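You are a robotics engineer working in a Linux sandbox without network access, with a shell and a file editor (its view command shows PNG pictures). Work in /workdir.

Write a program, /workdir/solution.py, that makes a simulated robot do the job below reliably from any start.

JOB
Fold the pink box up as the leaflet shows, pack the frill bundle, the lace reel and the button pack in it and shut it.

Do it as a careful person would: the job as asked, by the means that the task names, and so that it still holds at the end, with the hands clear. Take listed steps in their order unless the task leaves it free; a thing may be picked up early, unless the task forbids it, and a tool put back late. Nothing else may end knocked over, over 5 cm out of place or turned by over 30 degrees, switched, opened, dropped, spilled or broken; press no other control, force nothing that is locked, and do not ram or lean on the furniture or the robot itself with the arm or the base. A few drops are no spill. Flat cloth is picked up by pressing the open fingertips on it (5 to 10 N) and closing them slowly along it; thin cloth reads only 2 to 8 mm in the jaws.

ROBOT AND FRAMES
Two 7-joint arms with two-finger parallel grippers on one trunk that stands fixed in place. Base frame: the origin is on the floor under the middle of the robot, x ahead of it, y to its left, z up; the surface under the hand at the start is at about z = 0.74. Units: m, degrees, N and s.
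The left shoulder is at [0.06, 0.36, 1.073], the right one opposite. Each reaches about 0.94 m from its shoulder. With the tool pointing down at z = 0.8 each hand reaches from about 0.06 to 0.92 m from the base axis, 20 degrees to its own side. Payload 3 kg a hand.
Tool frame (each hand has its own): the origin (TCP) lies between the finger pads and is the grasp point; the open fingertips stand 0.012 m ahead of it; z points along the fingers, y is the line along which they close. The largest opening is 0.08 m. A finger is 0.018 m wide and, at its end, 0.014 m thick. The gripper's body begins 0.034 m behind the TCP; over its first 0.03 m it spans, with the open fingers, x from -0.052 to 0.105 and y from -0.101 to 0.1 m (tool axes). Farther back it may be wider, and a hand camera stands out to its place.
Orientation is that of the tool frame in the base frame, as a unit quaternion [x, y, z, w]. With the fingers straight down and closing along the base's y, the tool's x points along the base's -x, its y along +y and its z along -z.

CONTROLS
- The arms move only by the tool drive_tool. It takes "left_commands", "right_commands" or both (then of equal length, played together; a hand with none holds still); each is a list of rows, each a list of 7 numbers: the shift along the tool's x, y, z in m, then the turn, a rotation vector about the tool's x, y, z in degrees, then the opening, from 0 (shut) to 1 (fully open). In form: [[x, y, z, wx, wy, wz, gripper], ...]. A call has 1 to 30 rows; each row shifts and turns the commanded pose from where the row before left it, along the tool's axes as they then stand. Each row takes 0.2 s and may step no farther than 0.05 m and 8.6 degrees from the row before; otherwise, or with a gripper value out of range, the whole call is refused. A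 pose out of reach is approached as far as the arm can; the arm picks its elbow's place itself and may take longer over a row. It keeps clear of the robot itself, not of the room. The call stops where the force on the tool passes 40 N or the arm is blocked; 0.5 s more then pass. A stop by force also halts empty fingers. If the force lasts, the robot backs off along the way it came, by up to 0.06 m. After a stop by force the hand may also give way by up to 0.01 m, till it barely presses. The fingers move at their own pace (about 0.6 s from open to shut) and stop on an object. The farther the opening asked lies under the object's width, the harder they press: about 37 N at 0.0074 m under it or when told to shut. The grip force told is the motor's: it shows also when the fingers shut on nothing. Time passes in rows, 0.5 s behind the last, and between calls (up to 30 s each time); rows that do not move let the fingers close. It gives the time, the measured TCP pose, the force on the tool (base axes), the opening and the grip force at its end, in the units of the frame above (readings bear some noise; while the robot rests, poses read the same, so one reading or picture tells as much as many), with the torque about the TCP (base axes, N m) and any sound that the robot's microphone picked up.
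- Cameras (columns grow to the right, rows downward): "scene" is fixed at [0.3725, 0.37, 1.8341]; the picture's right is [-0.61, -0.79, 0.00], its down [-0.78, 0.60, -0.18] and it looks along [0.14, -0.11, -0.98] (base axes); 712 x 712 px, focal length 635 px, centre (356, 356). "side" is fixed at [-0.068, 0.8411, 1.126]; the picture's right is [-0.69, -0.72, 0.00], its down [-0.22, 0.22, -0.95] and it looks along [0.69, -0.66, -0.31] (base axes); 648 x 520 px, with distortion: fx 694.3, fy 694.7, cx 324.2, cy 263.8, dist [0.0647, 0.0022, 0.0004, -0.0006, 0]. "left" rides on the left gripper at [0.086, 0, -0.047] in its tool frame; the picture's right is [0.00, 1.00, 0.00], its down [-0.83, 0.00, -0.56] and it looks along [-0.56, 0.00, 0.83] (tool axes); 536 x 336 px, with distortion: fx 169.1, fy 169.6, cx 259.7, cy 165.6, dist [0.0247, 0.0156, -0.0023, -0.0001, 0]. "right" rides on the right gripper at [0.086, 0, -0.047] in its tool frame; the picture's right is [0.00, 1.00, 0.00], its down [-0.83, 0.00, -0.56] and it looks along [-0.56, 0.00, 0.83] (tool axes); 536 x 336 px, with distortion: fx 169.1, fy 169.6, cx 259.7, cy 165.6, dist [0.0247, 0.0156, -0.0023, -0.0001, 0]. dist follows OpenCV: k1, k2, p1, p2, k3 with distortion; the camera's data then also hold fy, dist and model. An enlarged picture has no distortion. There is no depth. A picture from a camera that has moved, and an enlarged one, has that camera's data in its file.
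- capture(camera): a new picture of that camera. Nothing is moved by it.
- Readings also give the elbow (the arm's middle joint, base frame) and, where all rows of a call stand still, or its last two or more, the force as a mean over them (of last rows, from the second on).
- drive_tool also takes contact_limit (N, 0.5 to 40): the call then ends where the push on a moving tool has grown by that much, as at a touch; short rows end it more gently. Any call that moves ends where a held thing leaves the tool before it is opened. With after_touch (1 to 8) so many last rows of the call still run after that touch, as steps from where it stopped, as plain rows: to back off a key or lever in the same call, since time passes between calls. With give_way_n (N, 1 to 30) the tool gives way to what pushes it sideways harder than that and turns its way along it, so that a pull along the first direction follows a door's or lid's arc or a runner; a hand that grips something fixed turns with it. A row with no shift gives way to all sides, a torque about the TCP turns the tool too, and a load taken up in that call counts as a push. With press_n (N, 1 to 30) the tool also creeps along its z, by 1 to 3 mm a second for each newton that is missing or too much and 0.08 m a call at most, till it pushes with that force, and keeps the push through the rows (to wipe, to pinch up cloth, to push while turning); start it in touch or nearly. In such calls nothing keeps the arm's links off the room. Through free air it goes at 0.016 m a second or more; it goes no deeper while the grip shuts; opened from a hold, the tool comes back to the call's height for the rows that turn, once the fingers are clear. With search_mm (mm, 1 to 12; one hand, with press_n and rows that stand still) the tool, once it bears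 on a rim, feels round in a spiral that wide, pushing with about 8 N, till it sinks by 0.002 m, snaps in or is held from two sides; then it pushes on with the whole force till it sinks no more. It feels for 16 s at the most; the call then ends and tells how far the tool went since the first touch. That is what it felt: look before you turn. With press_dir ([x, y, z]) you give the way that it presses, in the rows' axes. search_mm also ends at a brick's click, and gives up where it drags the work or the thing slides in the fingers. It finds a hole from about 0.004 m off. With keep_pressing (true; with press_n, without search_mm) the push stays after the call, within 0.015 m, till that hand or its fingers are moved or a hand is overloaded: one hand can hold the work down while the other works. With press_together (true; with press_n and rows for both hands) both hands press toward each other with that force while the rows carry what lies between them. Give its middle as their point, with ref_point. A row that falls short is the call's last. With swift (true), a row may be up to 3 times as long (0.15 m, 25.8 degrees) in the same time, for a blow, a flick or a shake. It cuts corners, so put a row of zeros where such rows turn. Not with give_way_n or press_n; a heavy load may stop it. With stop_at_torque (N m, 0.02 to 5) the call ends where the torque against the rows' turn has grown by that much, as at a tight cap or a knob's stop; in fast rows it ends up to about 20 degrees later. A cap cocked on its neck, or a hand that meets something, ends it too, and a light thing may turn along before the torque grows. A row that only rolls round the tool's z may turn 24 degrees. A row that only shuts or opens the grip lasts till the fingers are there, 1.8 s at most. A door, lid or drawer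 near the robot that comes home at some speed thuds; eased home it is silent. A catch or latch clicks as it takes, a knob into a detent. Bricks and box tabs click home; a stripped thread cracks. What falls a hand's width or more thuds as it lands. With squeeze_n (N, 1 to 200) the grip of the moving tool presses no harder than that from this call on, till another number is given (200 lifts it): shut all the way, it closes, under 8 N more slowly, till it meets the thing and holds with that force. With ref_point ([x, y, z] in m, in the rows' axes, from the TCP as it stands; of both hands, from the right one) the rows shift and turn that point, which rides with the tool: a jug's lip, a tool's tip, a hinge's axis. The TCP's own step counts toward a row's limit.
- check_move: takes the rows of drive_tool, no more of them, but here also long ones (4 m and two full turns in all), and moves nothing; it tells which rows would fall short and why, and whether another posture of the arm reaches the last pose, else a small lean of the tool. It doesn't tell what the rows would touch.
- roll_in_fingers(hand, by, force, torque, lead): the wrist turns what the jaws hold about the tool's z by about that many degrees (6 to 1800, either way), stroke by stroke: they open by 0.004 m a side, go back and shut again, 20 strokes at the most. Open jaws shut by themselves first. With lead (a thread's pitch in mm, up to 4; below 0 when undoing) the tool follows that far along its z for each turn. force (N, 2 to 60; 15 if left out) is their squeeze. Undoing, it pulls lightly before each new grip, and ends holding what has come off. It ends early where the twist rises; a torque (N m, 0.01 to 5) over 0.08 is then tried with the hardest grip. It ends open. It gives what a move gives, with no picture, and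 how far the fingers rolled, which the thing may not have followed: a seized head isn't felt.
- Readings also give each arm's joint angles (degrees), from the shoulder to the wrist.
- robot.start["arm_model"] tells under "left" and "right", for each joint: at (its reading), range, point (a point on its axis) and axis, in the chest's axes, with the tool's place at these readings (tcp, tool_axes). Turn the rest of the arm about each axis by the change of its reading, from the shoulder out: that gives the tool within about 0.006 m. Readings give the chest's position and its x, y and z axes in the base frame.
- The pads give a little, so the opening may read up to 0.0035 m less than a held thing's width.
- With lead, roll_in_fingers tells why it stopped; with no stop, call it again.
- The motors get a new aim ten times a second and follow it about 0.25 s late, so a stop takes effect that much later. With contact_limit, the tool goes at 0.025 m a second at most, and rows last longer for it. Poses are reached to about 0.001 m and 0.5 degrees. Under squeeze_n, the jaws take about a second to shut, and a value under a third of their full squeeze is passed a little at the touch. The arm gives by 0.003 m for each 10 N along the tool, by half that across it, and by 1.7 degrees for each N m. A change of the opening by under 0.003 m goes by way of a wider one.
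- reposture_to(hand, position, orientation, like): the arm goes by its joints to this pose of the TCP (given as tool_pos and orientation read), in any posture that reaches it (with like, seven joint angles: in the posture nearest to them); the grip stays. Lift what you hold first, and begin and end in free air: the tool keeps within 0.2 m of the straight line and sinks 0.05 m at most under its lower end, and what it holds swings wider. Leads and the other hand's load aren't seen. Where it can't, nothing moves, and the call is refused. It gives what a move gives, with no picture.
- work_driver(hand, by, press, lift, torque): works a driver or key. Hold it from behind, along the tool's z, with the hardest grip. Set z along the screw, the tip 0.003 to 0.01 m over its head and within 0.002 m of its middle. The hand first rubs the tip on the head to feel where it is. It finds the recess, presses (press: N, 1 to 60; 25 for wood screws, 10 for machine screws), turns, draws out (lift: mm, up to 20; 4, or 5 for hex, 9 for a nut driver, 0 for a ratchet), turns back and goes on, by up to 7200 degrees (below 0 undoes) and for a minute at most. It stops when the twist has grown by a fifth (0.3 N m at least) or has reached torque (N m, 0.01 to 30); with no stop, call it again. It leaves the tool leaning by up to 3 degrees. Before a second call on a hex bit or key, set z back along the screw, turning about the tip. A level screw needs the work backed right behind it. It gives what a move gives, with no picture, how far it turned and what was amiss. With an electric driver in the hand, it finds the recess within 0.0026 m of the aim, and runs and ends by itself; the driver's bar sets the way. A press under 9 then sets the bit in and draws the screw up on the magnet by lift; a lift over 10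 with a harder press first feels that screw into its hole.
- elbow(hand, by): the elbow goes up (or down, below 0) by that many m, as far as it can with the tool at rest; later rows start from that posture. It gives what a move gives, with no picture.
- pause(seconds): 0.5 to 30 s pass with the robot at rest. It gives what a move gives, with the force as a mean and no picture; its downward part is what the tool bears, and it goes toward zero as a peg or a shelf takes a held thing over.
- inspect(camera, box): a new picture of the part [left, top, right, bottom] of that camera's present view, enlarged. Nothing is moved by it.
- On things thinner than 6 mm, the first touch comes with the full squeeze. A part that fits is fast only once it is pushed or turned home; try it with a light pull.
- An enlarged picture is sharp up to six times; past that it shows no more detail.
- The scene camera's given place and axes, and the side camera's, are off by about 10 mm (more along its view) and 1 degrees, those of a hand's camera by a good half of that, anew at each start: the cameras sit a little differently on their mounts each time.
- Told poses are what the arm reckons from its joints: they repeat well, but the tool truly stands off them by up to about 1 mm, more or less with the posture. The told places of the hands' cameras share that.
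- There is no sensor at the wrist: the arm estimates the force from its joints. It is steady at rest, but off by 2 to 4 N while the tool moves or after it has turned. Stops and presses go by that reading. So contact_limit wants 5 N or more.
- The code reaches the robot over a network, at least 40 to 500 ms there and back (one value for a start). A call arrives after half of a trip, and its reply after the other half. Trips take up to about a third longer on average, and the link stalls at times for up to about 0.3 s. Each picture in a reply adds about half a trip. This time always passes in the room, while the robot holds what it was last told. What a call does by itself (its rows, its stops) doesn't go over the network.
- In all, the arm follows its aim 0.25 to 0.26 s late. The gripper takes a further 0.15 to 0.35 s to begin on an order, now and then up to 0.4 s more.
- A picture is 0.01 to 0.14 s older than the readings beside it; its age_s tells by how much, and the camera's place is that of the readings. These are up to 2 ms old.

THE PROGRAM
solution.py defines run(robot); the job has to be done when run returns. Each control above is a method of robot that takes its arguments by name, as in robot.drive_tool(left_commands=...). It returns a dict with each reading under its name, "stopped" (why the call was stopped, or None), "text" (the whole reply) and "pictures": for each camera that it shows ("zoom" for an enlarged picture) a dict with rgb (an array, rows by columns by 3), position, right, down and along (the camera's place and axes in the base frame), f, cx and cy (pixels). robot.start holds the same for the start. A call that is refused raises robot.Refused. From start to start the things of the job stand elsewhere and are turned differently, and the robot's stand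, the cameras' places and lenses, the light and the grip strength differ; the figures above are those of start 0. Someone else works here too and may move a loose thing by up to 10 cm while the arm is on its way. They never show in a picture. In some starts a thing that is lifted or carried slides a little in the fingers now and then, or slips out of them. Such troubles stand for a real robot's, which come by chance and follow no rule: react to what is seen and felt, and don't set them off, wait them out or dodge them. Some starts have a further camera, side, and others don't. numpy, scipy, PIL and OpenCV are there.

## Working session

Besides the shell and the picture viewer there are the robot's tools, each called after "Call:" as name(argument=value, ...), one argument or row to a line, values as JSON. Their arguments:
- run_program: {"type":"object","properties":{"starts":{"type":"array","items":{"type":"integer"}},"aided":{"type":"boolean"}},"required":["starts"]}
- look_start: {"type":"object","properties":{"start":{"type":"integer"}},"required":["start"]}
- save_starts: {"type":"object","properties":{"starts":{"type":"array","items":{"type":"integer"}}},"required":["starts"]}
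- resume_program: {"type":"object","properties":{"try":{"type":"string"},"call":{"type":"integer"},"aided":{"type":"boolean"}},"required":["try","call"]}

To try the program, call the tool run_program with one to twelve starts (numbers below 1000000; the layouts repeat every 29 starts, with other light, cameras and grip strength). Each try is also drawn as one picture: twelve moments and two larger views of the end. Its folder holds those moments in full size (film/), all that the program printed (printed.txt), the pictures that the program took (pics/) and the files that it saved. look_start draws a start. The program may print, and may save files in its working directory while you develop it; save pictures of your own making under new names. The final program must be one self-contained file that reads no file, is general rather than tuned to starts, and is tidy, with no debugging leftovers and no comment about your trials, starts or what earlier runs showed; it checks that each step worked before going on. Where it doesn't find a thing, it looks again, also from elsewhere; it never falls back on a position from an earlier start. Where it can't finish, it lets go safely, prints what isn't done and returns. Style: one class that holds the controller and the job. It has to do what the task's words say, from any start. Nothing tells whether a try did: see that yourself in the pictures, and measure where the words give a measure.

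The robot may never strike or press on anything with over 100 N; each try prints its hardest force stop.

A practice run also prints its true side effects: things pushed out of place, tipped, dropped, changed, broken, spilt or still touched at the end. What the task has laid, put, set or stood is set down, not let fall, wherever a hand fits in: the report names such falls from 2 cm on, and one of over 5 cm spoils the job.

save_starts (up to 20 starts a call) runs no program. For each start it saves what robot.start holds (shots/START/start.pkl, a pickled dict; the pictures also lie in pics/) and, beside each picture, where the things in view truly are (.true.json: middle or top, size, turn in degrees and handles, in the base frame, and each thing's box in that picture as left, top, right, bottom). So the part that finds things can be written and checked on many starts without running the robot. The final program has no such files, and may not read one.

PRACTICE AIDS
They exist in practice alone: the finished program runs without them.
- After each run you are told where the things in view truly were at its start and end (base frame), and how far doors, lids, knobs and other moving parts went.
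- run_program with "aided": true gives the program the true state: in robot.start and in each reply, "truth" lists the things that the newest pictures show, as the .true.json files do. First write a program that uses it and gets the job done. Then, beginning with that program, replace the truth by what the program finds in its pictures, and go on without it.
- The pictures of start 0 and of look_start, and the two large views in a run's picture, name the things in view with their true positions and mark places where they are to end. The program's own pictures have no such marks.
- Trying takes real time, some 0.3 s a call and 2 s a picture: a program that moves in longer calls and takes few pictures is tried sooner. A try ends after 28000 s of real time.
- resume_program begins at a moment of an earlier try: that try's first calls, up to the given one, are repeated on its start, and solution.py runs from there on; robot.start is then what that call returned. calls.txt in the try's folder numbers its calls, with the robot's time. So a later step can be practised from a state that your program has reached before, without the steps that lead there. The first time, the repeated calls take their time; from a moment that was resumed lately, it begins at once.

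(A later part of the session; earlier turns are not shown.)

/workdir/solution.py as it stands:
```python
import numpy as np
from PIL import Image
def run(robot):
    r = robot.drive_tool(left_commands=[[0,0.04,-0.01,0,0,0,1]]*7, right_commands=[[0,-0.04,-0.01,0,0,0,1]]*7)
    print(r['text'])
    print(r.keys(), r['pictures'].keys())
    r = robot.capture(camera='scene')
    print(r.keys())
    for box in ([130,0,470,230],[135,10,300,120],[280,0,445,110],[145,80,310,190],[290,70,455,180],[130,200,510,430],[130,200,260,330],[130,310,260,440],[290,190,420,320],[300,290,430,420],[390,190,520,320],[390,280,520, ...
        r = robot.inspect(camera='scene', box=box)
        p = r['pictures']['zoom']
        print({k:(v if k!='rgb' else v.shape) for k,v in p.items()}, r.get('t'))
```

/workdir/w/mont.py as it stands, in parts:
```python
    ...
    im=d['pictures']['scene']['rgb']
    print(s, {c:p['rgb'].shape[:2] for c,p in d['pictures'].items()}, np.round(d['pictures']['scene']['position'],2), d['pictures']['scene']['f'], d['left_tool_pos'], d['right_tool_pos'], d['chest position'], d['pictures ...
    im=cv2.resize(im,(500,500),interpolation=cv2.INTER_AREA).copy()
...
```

View /workdir/w/leaf.png

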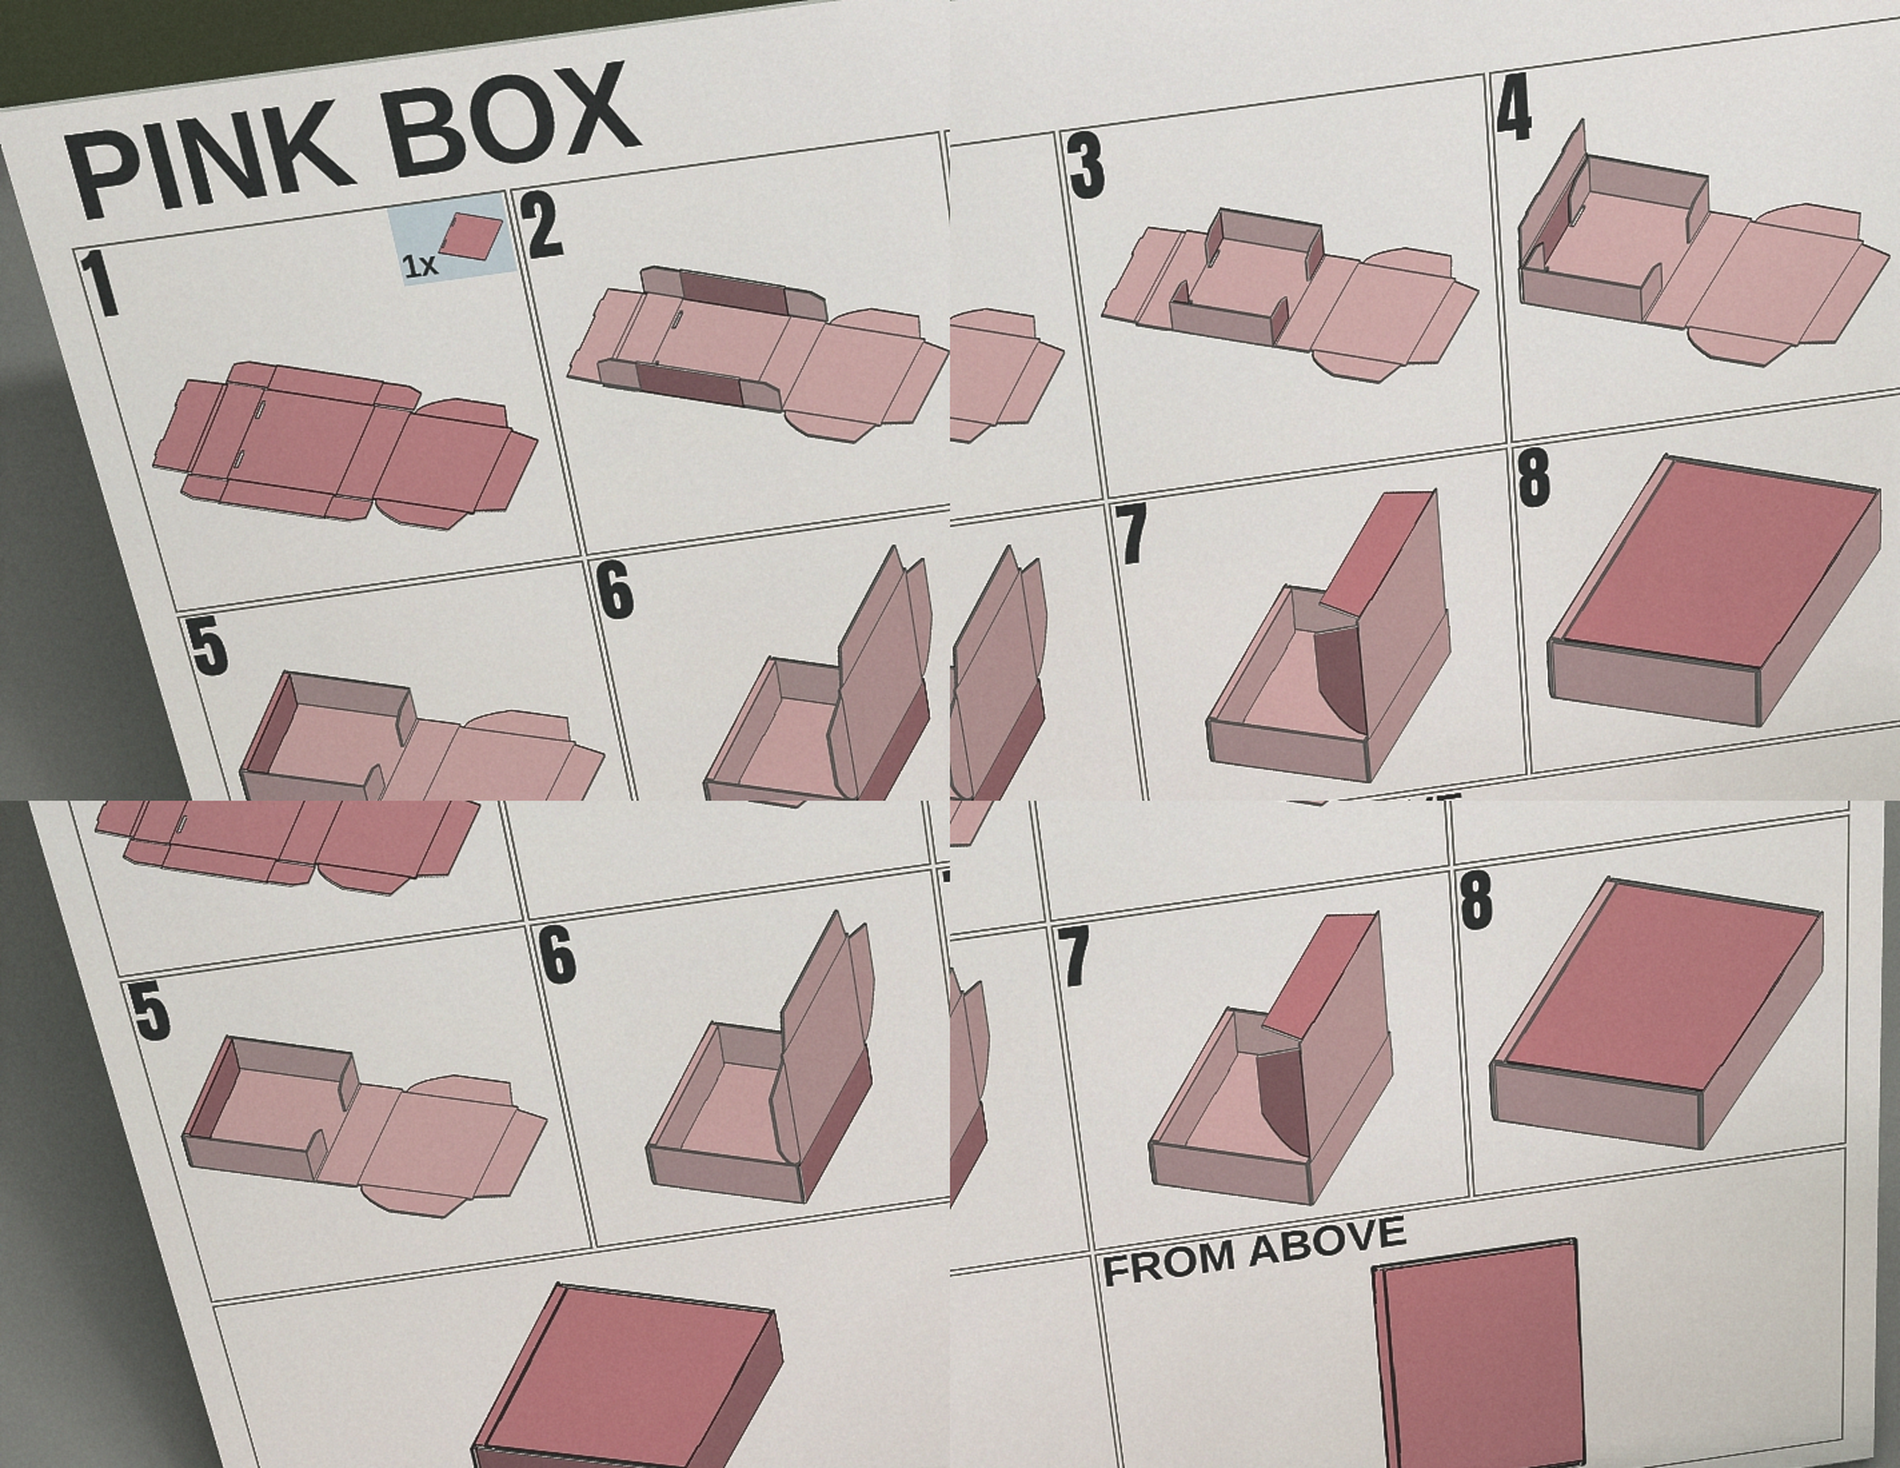

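View /workdir/w/blank.png

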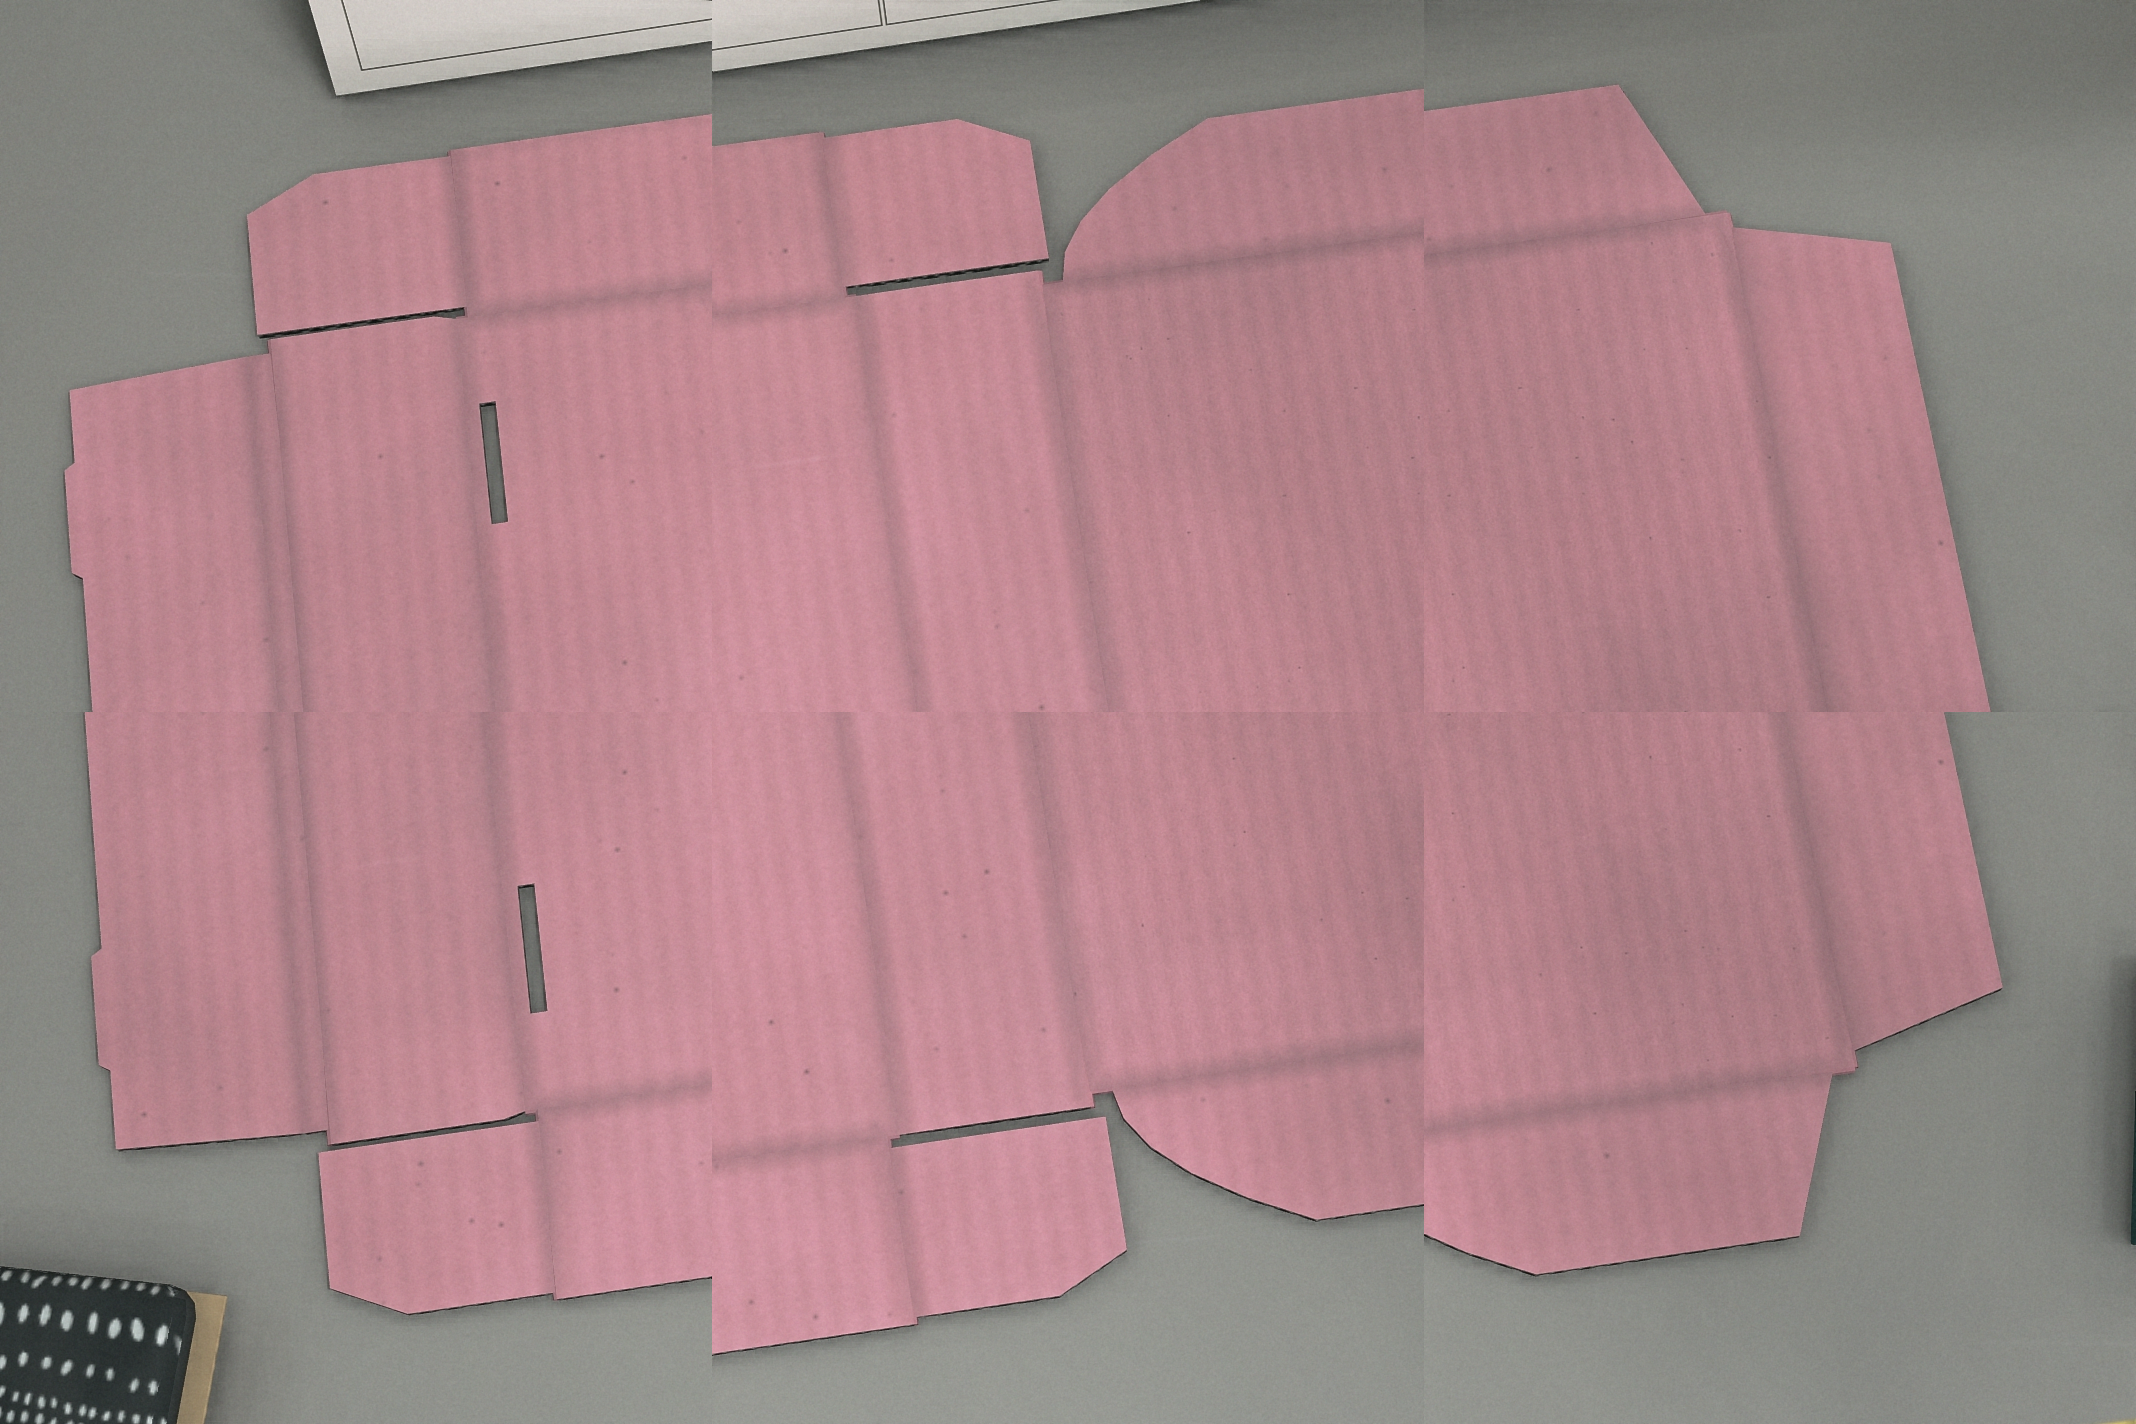

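```bash
cd /workdir; cat > w/geo.py <<'E'
import pickle, numpy as np, cv2, json, collections
acc=collections.defaultdict(list)
for s in range(29):
    T={}
    for c in ['scene','left','right','side']:
        for t in json.load(open(f'shots/{s}/pics/000_{c}.true.json'))['things']: T[t['name']]=t
    b=T['pink box']; 
    # yaw from far points
    a=np.radians(b['yaw'])
    if 'pink box lid flap' in T and 'pink box inner wall' in T:
        d=np.array(T['pink box lid flap']['centre'])-T['pink box inner wall']['centre']
        a=np.arctan2(d[1],d[0])-np.pi/2
    else: continue
    R=np.array([[np.cos(a),-np.sin(a),0],[np.sin(a),np.cos(a),0],[0,0,1]])
    c=np.array(b['centre']); c[2]=0.74
    for n,t in T.items():
        if n.startswith('pink box '):
            for k in ('centre','pivot','top'):
                if k in t: acc[n,k].append(R.T@(np.array(t[k])-c))
            if 'handles' in t: acc[n,'handle'].append(R.T@(np.array(t['handles'][0])-c))
            if 'axis' in t: acc[n,'axis'].append(R.T@(np.array(t['axis']))/1000)
for k in sorted(acc): print(k,len(acc[k]),np.round(np.mean(acc[k],0)*1000,1),np.round(np.std(acc[k],0)*1000,1))
E
python3 w/geo.py
cat > w/rect.py <<'E'
import numpy as np, cv2, json
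from PIL import Image
d='runs/003_start12/pics/'
a=np.arctan2(-0.193-0.284,0.533-0.524)-np.pi/2
R=np.array([[np.cos(a),-np.sin(a),0],[np.sin(a),np.cos(a),0],[0,0,1]]); c=np.array([.527,.117,.743])
S=4
Y,X=np.meshgrid(np.arange(-215*S,360*S)/S,np.arange(-170*S,170*S)/S)
P=np.stack([X,Y,0*X],-1)/1000@R.T+c
out=np.zeros(X.shape+(3,),np.uint8)
for n in (8,9,10,11,13,14,15):
    m=json.load(open(d+f'{n:03d}_zoom.json')); im=np.array(Image.open(d+f'{n:03d}_zoom.png').convert('RGB'))
    q=P-m['position']; z=q@m['along']; u=q@m['right']/z*m['f']+m['cx']-.5; v=q@m['down']/z*m['f']+m['cy']-.5
    w=cv2.remap(im,u.astype('f4'),v.astype('f4'),cv2.INTER_LINEAR)
    ok=(u>2)&(v>2)&(u<709)&(v<709); out[ok]=w[ok]
np.save('w/rect.npy',out)
o=out.copy()
for y in range(-200,360,50):
    cv2.line(o,((y+215)*S,0),((y+215)*S,30),(0,0,255),1); cv2.putText(o,str(y),((y+215)*S,50),0,.7,(0,0,255),2)
for x in range(-150,170,50):
    cv2.line(o,(0,(x+170)*S),(30,(x+170)*S),(0,0,255),1); cv2.putText(o,str(x),(30,(x+170)*S),0,.7,(0,0,255),2)
Image.fromarray(o).save('w/rect.png')
m=((out[...,0].astype(int)-out[...,1])>25).astype(np.uint8)
m=cv2.medianBlur(m,3)
cs,_=cv2.findContours(m,cv2.RETR_LIST,cv2.CHAIN_APPROX_NONE)
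for k in cs:
    if len(k)>200:
        p=cv2.approxPolyDP(k,3,True)[:,0]
        print([(float(q[1]/S-170),float(q[0]/S-215)) for q in p])
E
python3 w/rect.py
```

```text
('pink box back wall', 'axis') 20 [1. 0. 0.] [0. 0. 0.]
('pink box back wall', 'centre') 20 [1.000e-01 1.083e+02 1.000e+00] [0.4 0.4 0. ]
('pink box back wall', 'pivot') 20 [ 0.1 81.6  1. ] [0.4 0.4 0. ]
('pink box front wall', 'axis') 25 [-1. -0.  0.] [0. 0. 0.]
('pink box front wall', 'centre') 25 [   0.  -108.1    1. ] [0.4 0.4 0. ]
('pink box front wall', 'pivot') 25 [  0.1 -81.5   1. ] [0.4 0.4 0. ]
('pink box inner wall', 'axis') 25 [-1. -0.  0.] [0. 0. 0.]
('pink box inner wall', 'centre') 25 [ 1.000e-01 -1.674e+02  1.000e+00] [0.3 0.4 0. ]
('pink box inner wall', 'handle') 25 [  -0.  -185.7    1. ] [0.4 0.4 0. ]
('pink box inner wall', 'pivot') 25 [ 1.000e-01 -1.413e+02  1.000e+00] [0.3 0.4 0. ]
('pink box inside', 'top') 25 [0.  1.8 3. ] [0.4 0.4 0. ]
('pink box left back ear', 'axis') 11 [1. 0. 0.] [0. 0. 0.]
('pink box left back ear', 'centre') 11 [-128.   107.7    1. ] [0.5 0.4 0. ]
('pink box left back ear', 'handle') 11 [-117.3  130.3    1. ] [0.5 0.3 0. ]
('pink box left back ear', 'pivot') 11 [-128.7   78.4    1. ] [0.4 0.5 0. ]
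('pink box left front ear', 'axis') 20 [-1. -0.  0.] [0. 0. 0.]
('pink box left front ear', 'centre') 20 [-128.  -107.4    1. ] [0.4 0.4 0. ]
('pink box left front ear', 'handle') 20 [-117.4 -130.     1. ] [0.3 0.3 0. ]
('pink box left front ear', 'pivot') 20 [-128.7  -78.2    1. ] [0.4 0.4 0. ]
('pink box left lid wing', 'axis') 17 [-0.  1.  0.] [0. 0. 0.]
('pink box left lid wing', 'centre') 17 [-117.4  214.6    1. ] [0.4 0.4 0. ]
('pink box left lid wing', 'handle') 17 [-133.9  227.     1. ] [0.5 0.3 0. ]
('pink box left lid wing', 'pivot') 17 [-97.  211.4   1. ] [0.5 0.4 0. ]
('pink box left side', 'axis') 17 [-0.  1.  0.] [0. 0. 0.]
('pink box left side', 'centre') 17 [-128.1    0.2    1. ] [0.3 0.4 0. ]
('pink box left side', 'pivot') 17 [-101.3    0.3    1. ] [0.4 0.4 0. ]
('pink box lid', 'axis') 23 [1. 0. 0.] [0. 0. 0.]
('pink box lid', 'centre') 23 [1.000e-01 2.114e+02 1.000e+00] [0.3 0.4 0. ]
('pink box lid', 'pivot') 23 [1.000e-01 1.347e+02 1.000e+00] [0.4 0.4 0. ]
('pink box lid flap', 'axis') 25 [1. 0. 0.] [0. 0. 0.]
('pink box lid flap', 'centre') 25 [1.000e-01 3.099e+02 1.000e+00] [0.3 0.4 0. ]
('pink box lid flap', 'handle') 25 [2.000e-01 3.247e+02 1.000e+00] [0.5 0.4 0. ]
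('pink box lid flap', 'pivot') 25 [1.000e-01 2.877e+02 1.000e+00] [0.5 0.4 0. ]
('pink box right back ear', 'axis') 9 [ 1. -0.  0.] [0. 0. 0.]
('pink box right back ear', 'centre') 9 [128.2 107.4   1. ] [0.4 0.4 0. ]
('pink box right back ear', 'handle') 9 [124. 130.   1.] [0.3 0.4 0. ]
('pink box right back ear', 'pivot') 9 [128.8  78.2   1. ] [0.3 0.3 0. ]
('pink box right front ear', 'axis') 19 [-1. -0.  0.] [0. 0. 0.]
('pink box right front ear', 'centre') 19 [ 128.1 -107.6    1. ] [0.4 0.3 0. ]
('pink box right front ear', 'handle') 19 [ 123.7 -130.2    1. ] [0.3 0.4 0. ]
('pink box right front ear', 'pivot') 19 [128.8 -78.3   1. ] [0.3 0.4 0. ]
('pink box right lid wing', 'axis') 18 [-0. -1.  0.] [0. 0. 0.]
('pink box right lid wing', 'centre') 18 [117.4 214.6   1. ] [0.4 0.3 0. ]
('pink box right lid wing', 'handle') 18 [134.1 227.1   1. ] [0.4 0.3 0. ]
('pink box right lid wing', 'pivot') 18 [ 97.2 211.4   1. ] [0.3 0.4 0. ]
('pink box right side', 'axis') 13 [-0. -1.  0.] [0. 0. 0.]
('pink box right side', 'centre') 13 [1.282e+02 1.000e-01 1.000e+00] [0.4 0.4 0. ]
('pink box right side', 'pivot') 13 [101.5   0.    1. ] [0.4 0.3 0. ]
('pink box wall top', 'axis') 25 [-1. -0.  0.] [0. 0. 0.]
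('pink box wall top', 'centre') 25 [ 1.000e-01 -1.381e+02  1.000e+00] [0.4 0.3 0. ]
('pink box wall top', 'pivot') 25 [   0.2 -134.5    1. ] [0.3 0.4 0. ]
[(49.75, -76.25), (50.25, -72.0), (86.5, -72.5), (86.5, -76.25), (84.25, -77.0)]
[(-61.5, -76.0), (-61.0, -71.75), (-24.75, -72.25), (-25.25, -76.75)]
[(-82.0, -191.0), (-60.75, -191.0), (-58.25, -194.0), (-31.0, -194.25), (-27.75, -194.0), (-25.5, -191.25), (-22.75, -191.0), (50.75, -191.5), (52.75, -194.25), (83.25, -194.5), (85.75, -191.5), (107.25, -191.5), (110.5, -135.5), (111.25, -134.5), (115.0, -134.25), (114.75, -86.25), (113.5, -81.75), (114.5, -78.5), (117.0, -78.75), (117.25, -137.5), (154.0, -137.5), (164.25, -117.5), (164.25, -79.0), (166.25, -78.0), (166.25, 79.25), (164.25, 80.25), (164.25, 118.5), (154.0, 138.5), (117.0, 138.5), (116.75, 80.0), (115.0, 79.5), (113.25, 82.5), (113.5, 135.75), (110.0, 136.5), (110.75, 142.0), (117.5, 143.25), (124.25, 147.5), (135.75, 159.25), (144.5, 172.75), (153.5, 190.75), (153.5, 263.5), (110.25, 281.25), (110.25, 287.0), (108.75, 288.5), (104.5, 288.5), (103.5, 289.75), (92.0, 332.5), (-66.5, 332.0), (-68.0, 330.25), (-78.5, 288.75), (-83.5, 287.75), (-84.5, 286.25), (-84.5, 280.75), (-128.25, 262.75), (-128.0, 189.75), (-119.5, 173.0), (-110.75, 159.25), (-101.5, 149.0), (-92.75, 143.25), (-84.5, 141.5), (-84.0, 136.5), (-88.0, 135.25), (-87.75, 82.5), (-89.0, 79.5), (-91.5, 80.0), (-92.0, 138.25), (-128.5, 138.25), (-138.75, 118.25), (-138.25, 81.5), (-140.5, 77.25), (-140.75, 1.5), (-140.25, -77.25), (-138.25, -78.5), (-138.5, -117.0), (-128.5, -136.75), (-92.0, -136.75), (-91.5, -78.25), (-88.5, -78.25), (-88.0, -81.5), (-89.5, -86.0), (-89.5, -133.25), (-85.75, -134.0), (-85.0, -135.5)]
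```

```bash
cd /workdir
cat > w/lib.py <<'E'
import numpy as np, pickle
from scipy.spatial.transform import Rotation as Rot
from PIL import Image
np.set_printoptions(precision=1, suppress=True, linewidth=200)
def rx(a): return Rot.from_euler('x',a,degrees=True).as_matrix()
def ry(a): return Rot.from_euler('y',a,degrees=True).as_matrix()
def rz(a): return Rot.from_euler('z',a,degrees=True).as_matrix()
DOWN=np.diag([1.,-1,-1])   # tool x = +X box
SH={'right side':'Rs','left side':'Ls','right front ear':'Rfe','left front ear':'Lfe','right back ear':'Rbe','left back ear':'Lbe','front wall':'fw','wall top':'wt','inner wall':'iw','back wall':'bw','lid':'lid','lid flap':'flap','right lid wing':'Rw','left lid wing':'Lw'}
class Dev:
    def __init__(s, robot, box=None):
        s.r=robot; s.last=robot.start; s.n=0
        s.cmd={}; s.g={}
        for h in ('left','right'):
            s.sync(h); s.g[h]=min(1,max(0,s.last[h+'_finger_gap']/0.08))
        s.T={}
        s.upd(robot.start)
        if box: s.setbox(*box)
    def upd(s,r):
        t=r.get('truth')
        s.fresh=set()
        if t:
            for th in (t['things'] if isinstance(t,dict) else t):
                s.T[th['name']]=th; s.fresh.add(th['name'])
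    def setbox(s,x,y,yaw):
        s.o=np.array([x,y,0.74]); s.B=rz(yaw)
    def sync(s,h):
        s.cmd[h]=(np.array(s.last[h+'_tool_pos']),Rot.from_quat(s.last[h+'_orientation']).as_matrix())
    def W(s,p,R,tip=(0,0,12)):
        R=s.B@R
        return s.o+(s.B@np.array(p,float)-R@np.array(tip,float))/1000, R
    def tip(s,h,tip=(0,0,12)):
        p=np.array(s.last[h+'_tool_pos']);R=Rot.from_quat(s.last[h+'_orientation']).as_matrix()
        return s.B.T@((p-s.o)*1000+R@np.array(tip,float))
    def rows(s,h,wps,step,turn):
        p,R=s.cmd[h]; g=s.g[h]; out=[]
        for w in wps:
            q,Q=w[0],w[1]; g2=w[2] if len(w)>2 and w[2] is not None else g
            rv=Rot.from_matrix(R.T@Q).as_rotvec(degrees=True)
            n=max(1,int(np.ceil(max(np.linalg.norm(q-p)*1000/step,np.linalg.norm(rv)/turn)-1e-6)))
            for i in range(1,n+1):
                out.append((p+(q-p)*i/n,R@Rot.from_rotvec(rv*i/n,degrees=True).as_matrix(),g2))
            p,R,g=q,Q,g2
        return out
    def go(s,left=None,right=None,step=45,turn=8,tag='',still=0,quiet=False,**kw):
        P={h:s.rows(h,w,step,turn) for h,w in (('left',left),('right',right)) if w}
        n=max(len(v) for v in P.values())+still
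        for v in P.values(): v+= [v[-1]]*(n-len(v))
        for i in range(0,n,30):
            a={}
            for h,v in P.items():
                p,R=s.cmd[h]; rows=[]
                for q,Q,g in v[i:i+30]:
                    rows.append([float(x) for x in (*(R.T@(q-p)),*Rot.from_matrix(R.T@Q).as_rotvec(degrees=True),g)]); p,R=q,Q
                s.cmd[h]=(p,R); s.g[h]=g; a[h+'_commands']=rows
            s.last=s.r.drive_tool(**a,**kw); s.upd(s.last); s.n+=1
            if s.last['stopped'] or 'press_n' in kw:
                for h in P: s.sync(h)
                if s.last['stopped']: break
        if not quiet: s.show(tag,list(P))
        return s.last
    def ang(s):
        o=' '.join(f"{v}={s.T['pink box '+k]['now']:.0f}" for k,v in SH.items() if 'pink box '+k in s.fresh and abs(s.T['pink box '+k]['now'])>0.4)
        if 'pink box' in s.fresh:
            b=s.T['pink box']; d=s.B.T@(np.array(b['centre'])-s.o)*1000
            o+=f" |box {d[0]:.0f},{d[1]:.0f},{d[2]:.0f} y{b['yaw']:.0f} t{b['tilt']:.0f}"
        return o
    def show(s,tag,hs=('left','right')):
        r=s.last; o=f"{s.n} {tag}:"
        for h in hs:
            e=s.B.T@(np.array(r[h+'_tool_pos'])-s.cmd[h][0])*1000
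            o+=f" {h[0].upper()}{s.tip(h)} e{e} F{s.B.T@np.array(r[h+'_contact_force'])} g{r[h+'_finger_gap']*1000:.1f}"
        ex={k:v for k,v in r.items() if not k.startswith(('left','right','chest')) and k not in ('text','t','truth','pictures','stopped','taken')}
        print(' '.join(o.split()).replace('[ ','['),s.ang(),r['stopped'] or '',ex or '')
    def zoom(s,cam,p,half,name=None):
        if not hasattr(s,'cams'): s.cams={}
        if cam not in s.cams or cam in ('left','right'):
            c=s.r.start.get('pictures',{}).get(cam) if cam in ('scene','side') else None
            if c is None: c=s.r.capture(camera=cam)['pictures'][cam]; s.n+=1
            s.cams[cam]=c
        c=s.cams[cam]; q=s.o+s.B@np.array(p,float)/1000-c['position']; z=q@c['along']
        u=q@c['right']/z*c['f']+c['cx']; v=q@c['down']/z*c['f']+c['cy']; d=half/1000/z*c['f']
        H,Wd=c['rgb'].shape[:2]; e=d*H/Wd
        r=s.r.inspect(camera=cam,box=[int(max(0,u-d)),int(max(0,v-e)),int(min(Wd,u+d)),int(min(H,v+e))]); s.upd(r); s.n+=1
        return r['pictures']['zoom']
E
cat > w/mk.sh <<'E'
#!/bin/bash
cd /workdir; cat w/lib.py "$@" > solution.py
E
chmod +x w/mk.sh
cat > w/e1.py <<'E'
def run(robot):
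    d=Dev(robot,(0.527,0.117,181.0))
    d.go(left=[(*d.W((175,-20,150),DOWN),0.5),(*d.W((175,-20,20),DOWN),0.5)],right=[(*d.W((0,240,200),DOWN),0),(*d.W((0,240,15),DOWN),0)],tag='above')
    d.zoom('side',(120,0,40),170)
    d.go(right=[d.W((0,240,-5),DOWN)],step=2,contact_limit=6,tag='touch lid')
    print(d.last['text'])
    d.go(right=[d.cmd['right']],still=5,press_n=20,keep_pressing=True,tag='press')
    print(d.last['text'])
    d.go(left=[d.W((175,-20,-5),DOWN)],step=2,contact_limit=6,tag='touch table')
    d.zoom('side',(160,-20,15),60)
    z=d.tip('left')[2]
    for dz in (0,0.5,1,1.5,2):
        d.go(left=[d.W((175,-20,z+dz),DOWN)],still=2,tag='rel')
    d.show('both')
E
w/mk.sh w/e1.py
```

```text
(no output)
```

Call:
run_program(
  starts=[12],
  aided=true,
)

```text
start 12: the program ran to its end; ended at 19 s after 11 calls; force stops 0; side effects: box lid is still touched; picture: runs/004_start12/film.png
truly, at the start (base frame, m): pink box middle [0.527, 0.117, 0.741], turned -179.0 degrees; frill bundle middle [0.369, 0.333, 0.75], turned -104.0 degrees; pink box inside top [0.527, 0.115, 0.743], turned -179.0 degrees; lace reel middle [0.513, -0.315, 0.75], turned 19.0 degrees; button pack middle [0.411, -0.267, 0.75], turned -13.0 degrees; pink box lid flap middle [0.533, -0.193, 0.741], turned to 0.0 degrees (shut 90.0, open 0.0); pink box inner wall middle [0.524, 0.284, 0.741], turned to -0.0 degrees (shut 90.0, open 0.0); pink box wall top middle [0.524, 0.255, 0.741], turned to -0.0 degrees (shut 90.0, open 0.0); pink box front wall middle [0.525, 0.225, 0.741], turned to -0.0 degrees (shut 90.0, open 0.0); pink box lid middle [0.531, -0.094, 0.741], turned to 0.0 degrees (shut 90.0, open 0.0); pink box left lid wing middle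 [0.649, -0.095, 0.741], turned to 0.0 degrees (shut 90.0, open 0.0); pink box right front ear middle [0.397, 0.222, 0.741], turned to -0.0 degrees (shut 90.0, open 0.0); pink box left front ear middle [0.653, 0.227, 0.741], turned to -0.0 degrees (shut 90.0, open 0.0); pink box right lid wing middle [0.414, -0.1, 0.741], turned to 0.0 degrees (shut 90.0, open 0.0); pink box back wall middle [0.529, 0.009, 0.741], turned to -0.0 degrees (shut 90.0, open 0.0); pink box left back ear middle [0.657, 0.012, 0.741], turned to 0.0 degrees (shut 90.0, open 0.0)
truly, at the end (base frame, m): pink box middle [0.527, 0.117, 0.741], turned -179.0 degrees; frill bundle middle [0.369, 0.333, 0.75], turned -104.0 degrees; pink box inside top [0.527, 0.115, 0.743], turned -179.0 degrees; lace reel middle [0.513, -0.315, 0.75], turned 19.0 degrees; button pack middle [0.411, -0.267, 0.75], turned -13.0 degrees; pink box lid middle [0.531, -0.094, 0.741], turned to 0.0 degrees (shut 90.0, open 0.0); pink box right side middle [0.399, 0.115, 0.742], turned to -0.0 degrees (shut 90.0, open 0.0); pink box lid flap middle [0.533, -0.193, 0.741], turned to 0.1 degrees (shut 90.0, open 0.0); pink box right front ear middle [0.397, 0.222, 0.742], turned to 0.0 degrees (shut 90.0, open 0.0); pink box left lid wing middle [0.649, -0.095, 0.741], turned to 0.1 degrees (shut 90.0, open 0.0); pink box right lid wing middle [0.414, -0.1, 0.741], turned to 0.1 degrees (shut 90.0, open 0.0); pink box back wall middle [0.529, 0.009, 0.741], turned to -0.0 degrees (shut 90.0, open 0.0); pink box right back ear middle [0.401, 0.007, 0.741], turned to -0.0 degrees (shut 90.0, open 0.0); pink box left back ear middle [0.657, 0.012, 0.741], turned to -0.0 degrees (shut 90.0, open 0.0); pink box front wall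 middle [0.525, 0.225, 0.741], turned to 0.0 degrees (shut 90.0, open 0.0); pink box wall top middle [0.524, 0.255, 0.741], turned to -0.0 degrees (shut 90.0, open 0.0)
truly, parts that move: pink box lid flap turns from 90 (shut) to 0 (open) degrees: 0 at the start, 0 to 0.1 on the way, 0.1 at the end; pink box inner wall turns from 90 (shut) to 0 (open) degrees: -0 at the start, -0 to -0 on the way, -0 at the end; pink box wall top turns from 90 (shut) to 0 (open) degrees: -0 at the start, -0 to -0 on the way, -0 at the end; pink box front wall turns from 90 (shut) to 0 (open) degrees: -0 at the start, -0 to -0 on the way, 0 at the end; pink box lid turns from 90 (shut) to 0 (open) degrees: 0 at the start, 0 to 0 on the way, 0 at the end; pink box left lid wing turns from 90 (shut) to 0 (open) degrees: 0 at the start, 0 to 0.1 on the way, 0.1 at the end; pink box right front ear turns from 90 (shut) to 0 (open) degrees: -0 at the start, -0 to -0 on the way, 0 at the end; pink box left front ear turns from 90 (shut) to 0 (open) degrees: -0 at the start, -0 to -0 on the way, -0 at the end
torque: [0.0, -0.1, -0.02]
right_finger_gap: 0.0
right_finger_force: 32.9
right_joint angles: [21.3, 31.9, 4.5, 129.1, -7.1, 19.4, 31.0]
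right_elbow: [0.2781, -0.268, 1.2981]
right joints allow a turn about the tool's z of: [130.0, -280.0]
chest position: [0.0004, 0.0, 1.073]
chest axes: [[1.0, 0.0, 0.0], [0.0, 1.0, 0.0], [0.0, 0.0, 1.0]]
stopped in row 8 (right hand): the force on the tool changed by as much as was asked; the commanded pose now lies on the row's line, as far along as the tool got
4 press: R[-0.4 239.8 3. ] e[0. 0. 0.] F[6.2 1.7 20.8] g0.0  |box 0,0,2 y-179 t0  
t: 7.8
left_tool_pos: [0.3512, 0.1339, 0.7723]
left_orientation: [-0.008, 1.0, -0.001, 0.001]
left_contact_force: [-2.0, 0.8, -1.2]
left_mean force: [-2.08, 0.62, -1.1]
left_wrist_torque: [0.0, -0.17, 0.06]
left_finger_gap: 0.04
left_finger_force: 0.0
left_joint angles: [22.4, 16.5, 9.2, 158.2, -25.3, 6.0, 57.3]
left_elbow: [0.2101, 0.284, 1.3532]
right_tool_pos: [0.5316, -0.1228, 0.755]
right_orientation: [-0.007, 1.0, 0.0, 0.0]
right_contact_force: [-6.2, -1.8, 20.8]
right_mean force: [-5.9, -1.31, 18.41]
right_still pressing with: 20
right_wrist_torque: [-0.12, 0.15, 0.03]
right_finger_gap: 0.0
right_finger_force: 33.4
right_joint angles: [21.3, 32.0, 4.4, 129.0, -7.1, 19.3, 31.0]
right_elbow: [0.2792, -0.2681, 1.2969]
right joints allow a turn about the tool's z of: [130.0, -280.0]
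chest position: [-0.0001, 0.0, 1.073]
chest axes: [[1.0, 0.0, 0.0005], [0.0, 1.0, 0.0], [-0.0005, 0.0, 1.0]]
5 touch table: L[175.3 -20.1 0.4] e[0. 0. 0.] F[-2. -0.4 0.5] g40.0  |box 0,0,2 y-179 t0 stopped in row 12 (left hand): the force on the tool changed by as much as was asked; the commanded pose now lies on the row's line, as far along as the tool got {'stopped in row 12 (left hand)': "the force on the tool changed by as much as was asked; the commanded pose now lies on the row's line, as far along as the tool got"}
7 rel: L[175.2 -20.1 0.4] e[0.2 -0.2 -0. ] F[-1.8 -0.4 0.6] g40.0  |box 0,0,1 y-179 t0  
8 rel: L[175.2 -20.1 0.4] e[0.2 -0.2 -0.5] F[-1.3 -0.5 0.5] g40.0  |box 0,0,1 y-179 t0  
9 rel: L[175.1 -20.2 1.5] e[0.2 -0.3 0.1] F[-2.1 0.1 0. ] g40.0  |box 0,0,2 y-179 t0  
10 rel: L[175.1 -20.2 1.5] e[0.2 -0.3 -0.4] F[-2.2 0.1 0.1] g40.0  |box 0,0,2 y-179 t0  
11 rel: L[174.6 -20.1 2.4] e[-0.4 -0.1 -0. ] F[-1.6 0. 0.9] g40.0  |box 0,0,2 y-179 t0  
11 both: L[174.6 -20.1 2.4] e[-0.4 -0.1 -0. ] F[-1.6 0. 0.9] g40.0 R[-0.6 239.7 3. ] e[-0.2 -0.1 0. ] F[6.2 2.8 20. ] g0.0  |box 0,0,2 y-179 t0
```

```bash
cd /workdir; cat > w/v.py <<'E'
#!/usr/bin/env python3
# montage of program pictures: v.py [run substring] [cols] [cell width] [first] [last]
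import sys,glob,numpy as np,cv2,os
from PIL import Image
a=sys.argv[1:]
run=sorted(glob.glob('/workdir/runs/*'+(a[0] if a and a[0]!='-' else '')+'*'))[-1]
cols=int(a[1]) if len(a)>1 else 3; W=int(a[2]) if len(a)>2 else 480
fs=[f for f in sorted(glob.glob(run+'/pics/*.png')) if not os.path.basename(f).startswith('000')]
if len(a)>3:
    fs=fs[int(a[3]):(int(a[4]) if len(a)>4 else None)] if ',' not in a[3] else [fs[int(i)] for i in a[3].split(',') if i]
ims=[]
for f in fs:
    im=np.array(Image.open(f).convert('RGB')); h=int(W*im.shape[0]/im.shape[1])
    im=cv2.resize(im,(W,h),interpolation=cv2.INTER_AREA); cv2.putText(im,os.path.basename(f)[:-4],(4,16),0,.5,(255,255,0),1); ims.append(im)
rows=[]
for i in range(0,len(ims),cols):
    r=ims[i:i+cols]; H=max(x.shape[0] for x in r); o=np.zeros((H,W*cols,3),np.uint8)
    for j,x in enumerate(r): o[:x.shape[0],j*W:(j+1)*W]=x
    rows.append(o)
Image.fromarray(np.vstack(rows)).save('/workdir/w/v.png'); print(run,len(fs))
E
chmod +x w/v.py; w/v.py - 2 640; sed -i "s/'stopped','taken')}/'stopped','taken') and not k.startswith('stopped')}/; s/r\['stopped'\] or ''/(r['stopped'] or '')[:75]/" w/lib.py
```

```text
/workdir/runs/004_start12 2
```

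View /workdir/w/v.png

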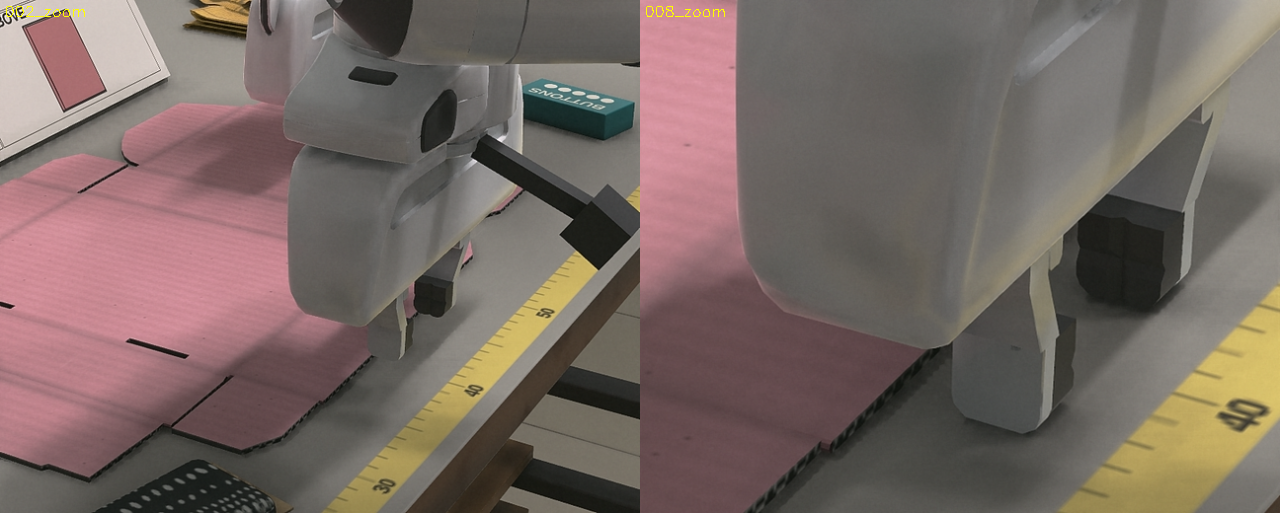

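```bash
cd /workdir; cat > w/e2.py <<'E'
def run(robot):
    d=Dev(robot,(0.527,0.117,181.0))
    d.go(left=[(*d.W((175,-20,150),DOWN),0.5),(*d.W((170,-20,8),DOWN),0.5)],right=[(*d.W((0,180,200),DOWN),0),(*d.W((0,220,8),DOWN),0)],tag='above',quiet=True)
    d.go(right=[d.W((0,220,3),DOWN)],still=8,press_n=25,keep_pressing=True,tag='press')
    d.go(left=[d.W((170,-20,-5),DOWN)],step=2,contact_limit=5,tag='touch table')
    z=d.tip('left')[2]+0.2
    d.go(left=[d.W((155,-20,z),DOWN)],step=1,contact_limit=6,tag='touch edge')
    x=d.tip('left')[0]
    d.zoom('side',(160,-20,15),60)
    for a in (5,10,20,30):
        d.go(left=[d.W((x-0.5-52*(1-np.cos(np.radians(a))),-20,z+52*np.sin(np.radians(a))),DOWN)],step=2,tag='arc%d'%a)
    d.zoom('side',(160,-20,15),60)
    def pose(a):
        a=np.radians(a); r=35
        return d.W((101.5+9+r*np.cos(a)+1.5,-20,1.5+r*np.sin(a)),DOWN)
    for A in (45,60,90,110,130,150,170):
        if A<=90:
            d.go(left=[d.W((101.5+9+1.5+52*np.cos(np.radians(A)),-20,25),DOWN)],step=5,still=2,tag='to%d'%A)
        else:
            d.go(left=[d.W((115,-20,40),DOWN)]+[pose(a) for a in range(90,A+1,10)],step=8,still=2,tag='to%d'%A)
        if A>90: d.go(left=[d.W((115,-20,45),DOWN),d.W((175,-20,25),DOWN)],step=10,tag='back')
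        else: d.go(left=[d.W((152+9,-20,12),DOWN)],step=10,tag='back')
        if A in (90,130,170): d.zoom('side',(100,-20,15),120); print(d.ang())
E
w/mk.sh w/e2.py
```

```text
(no output)
```

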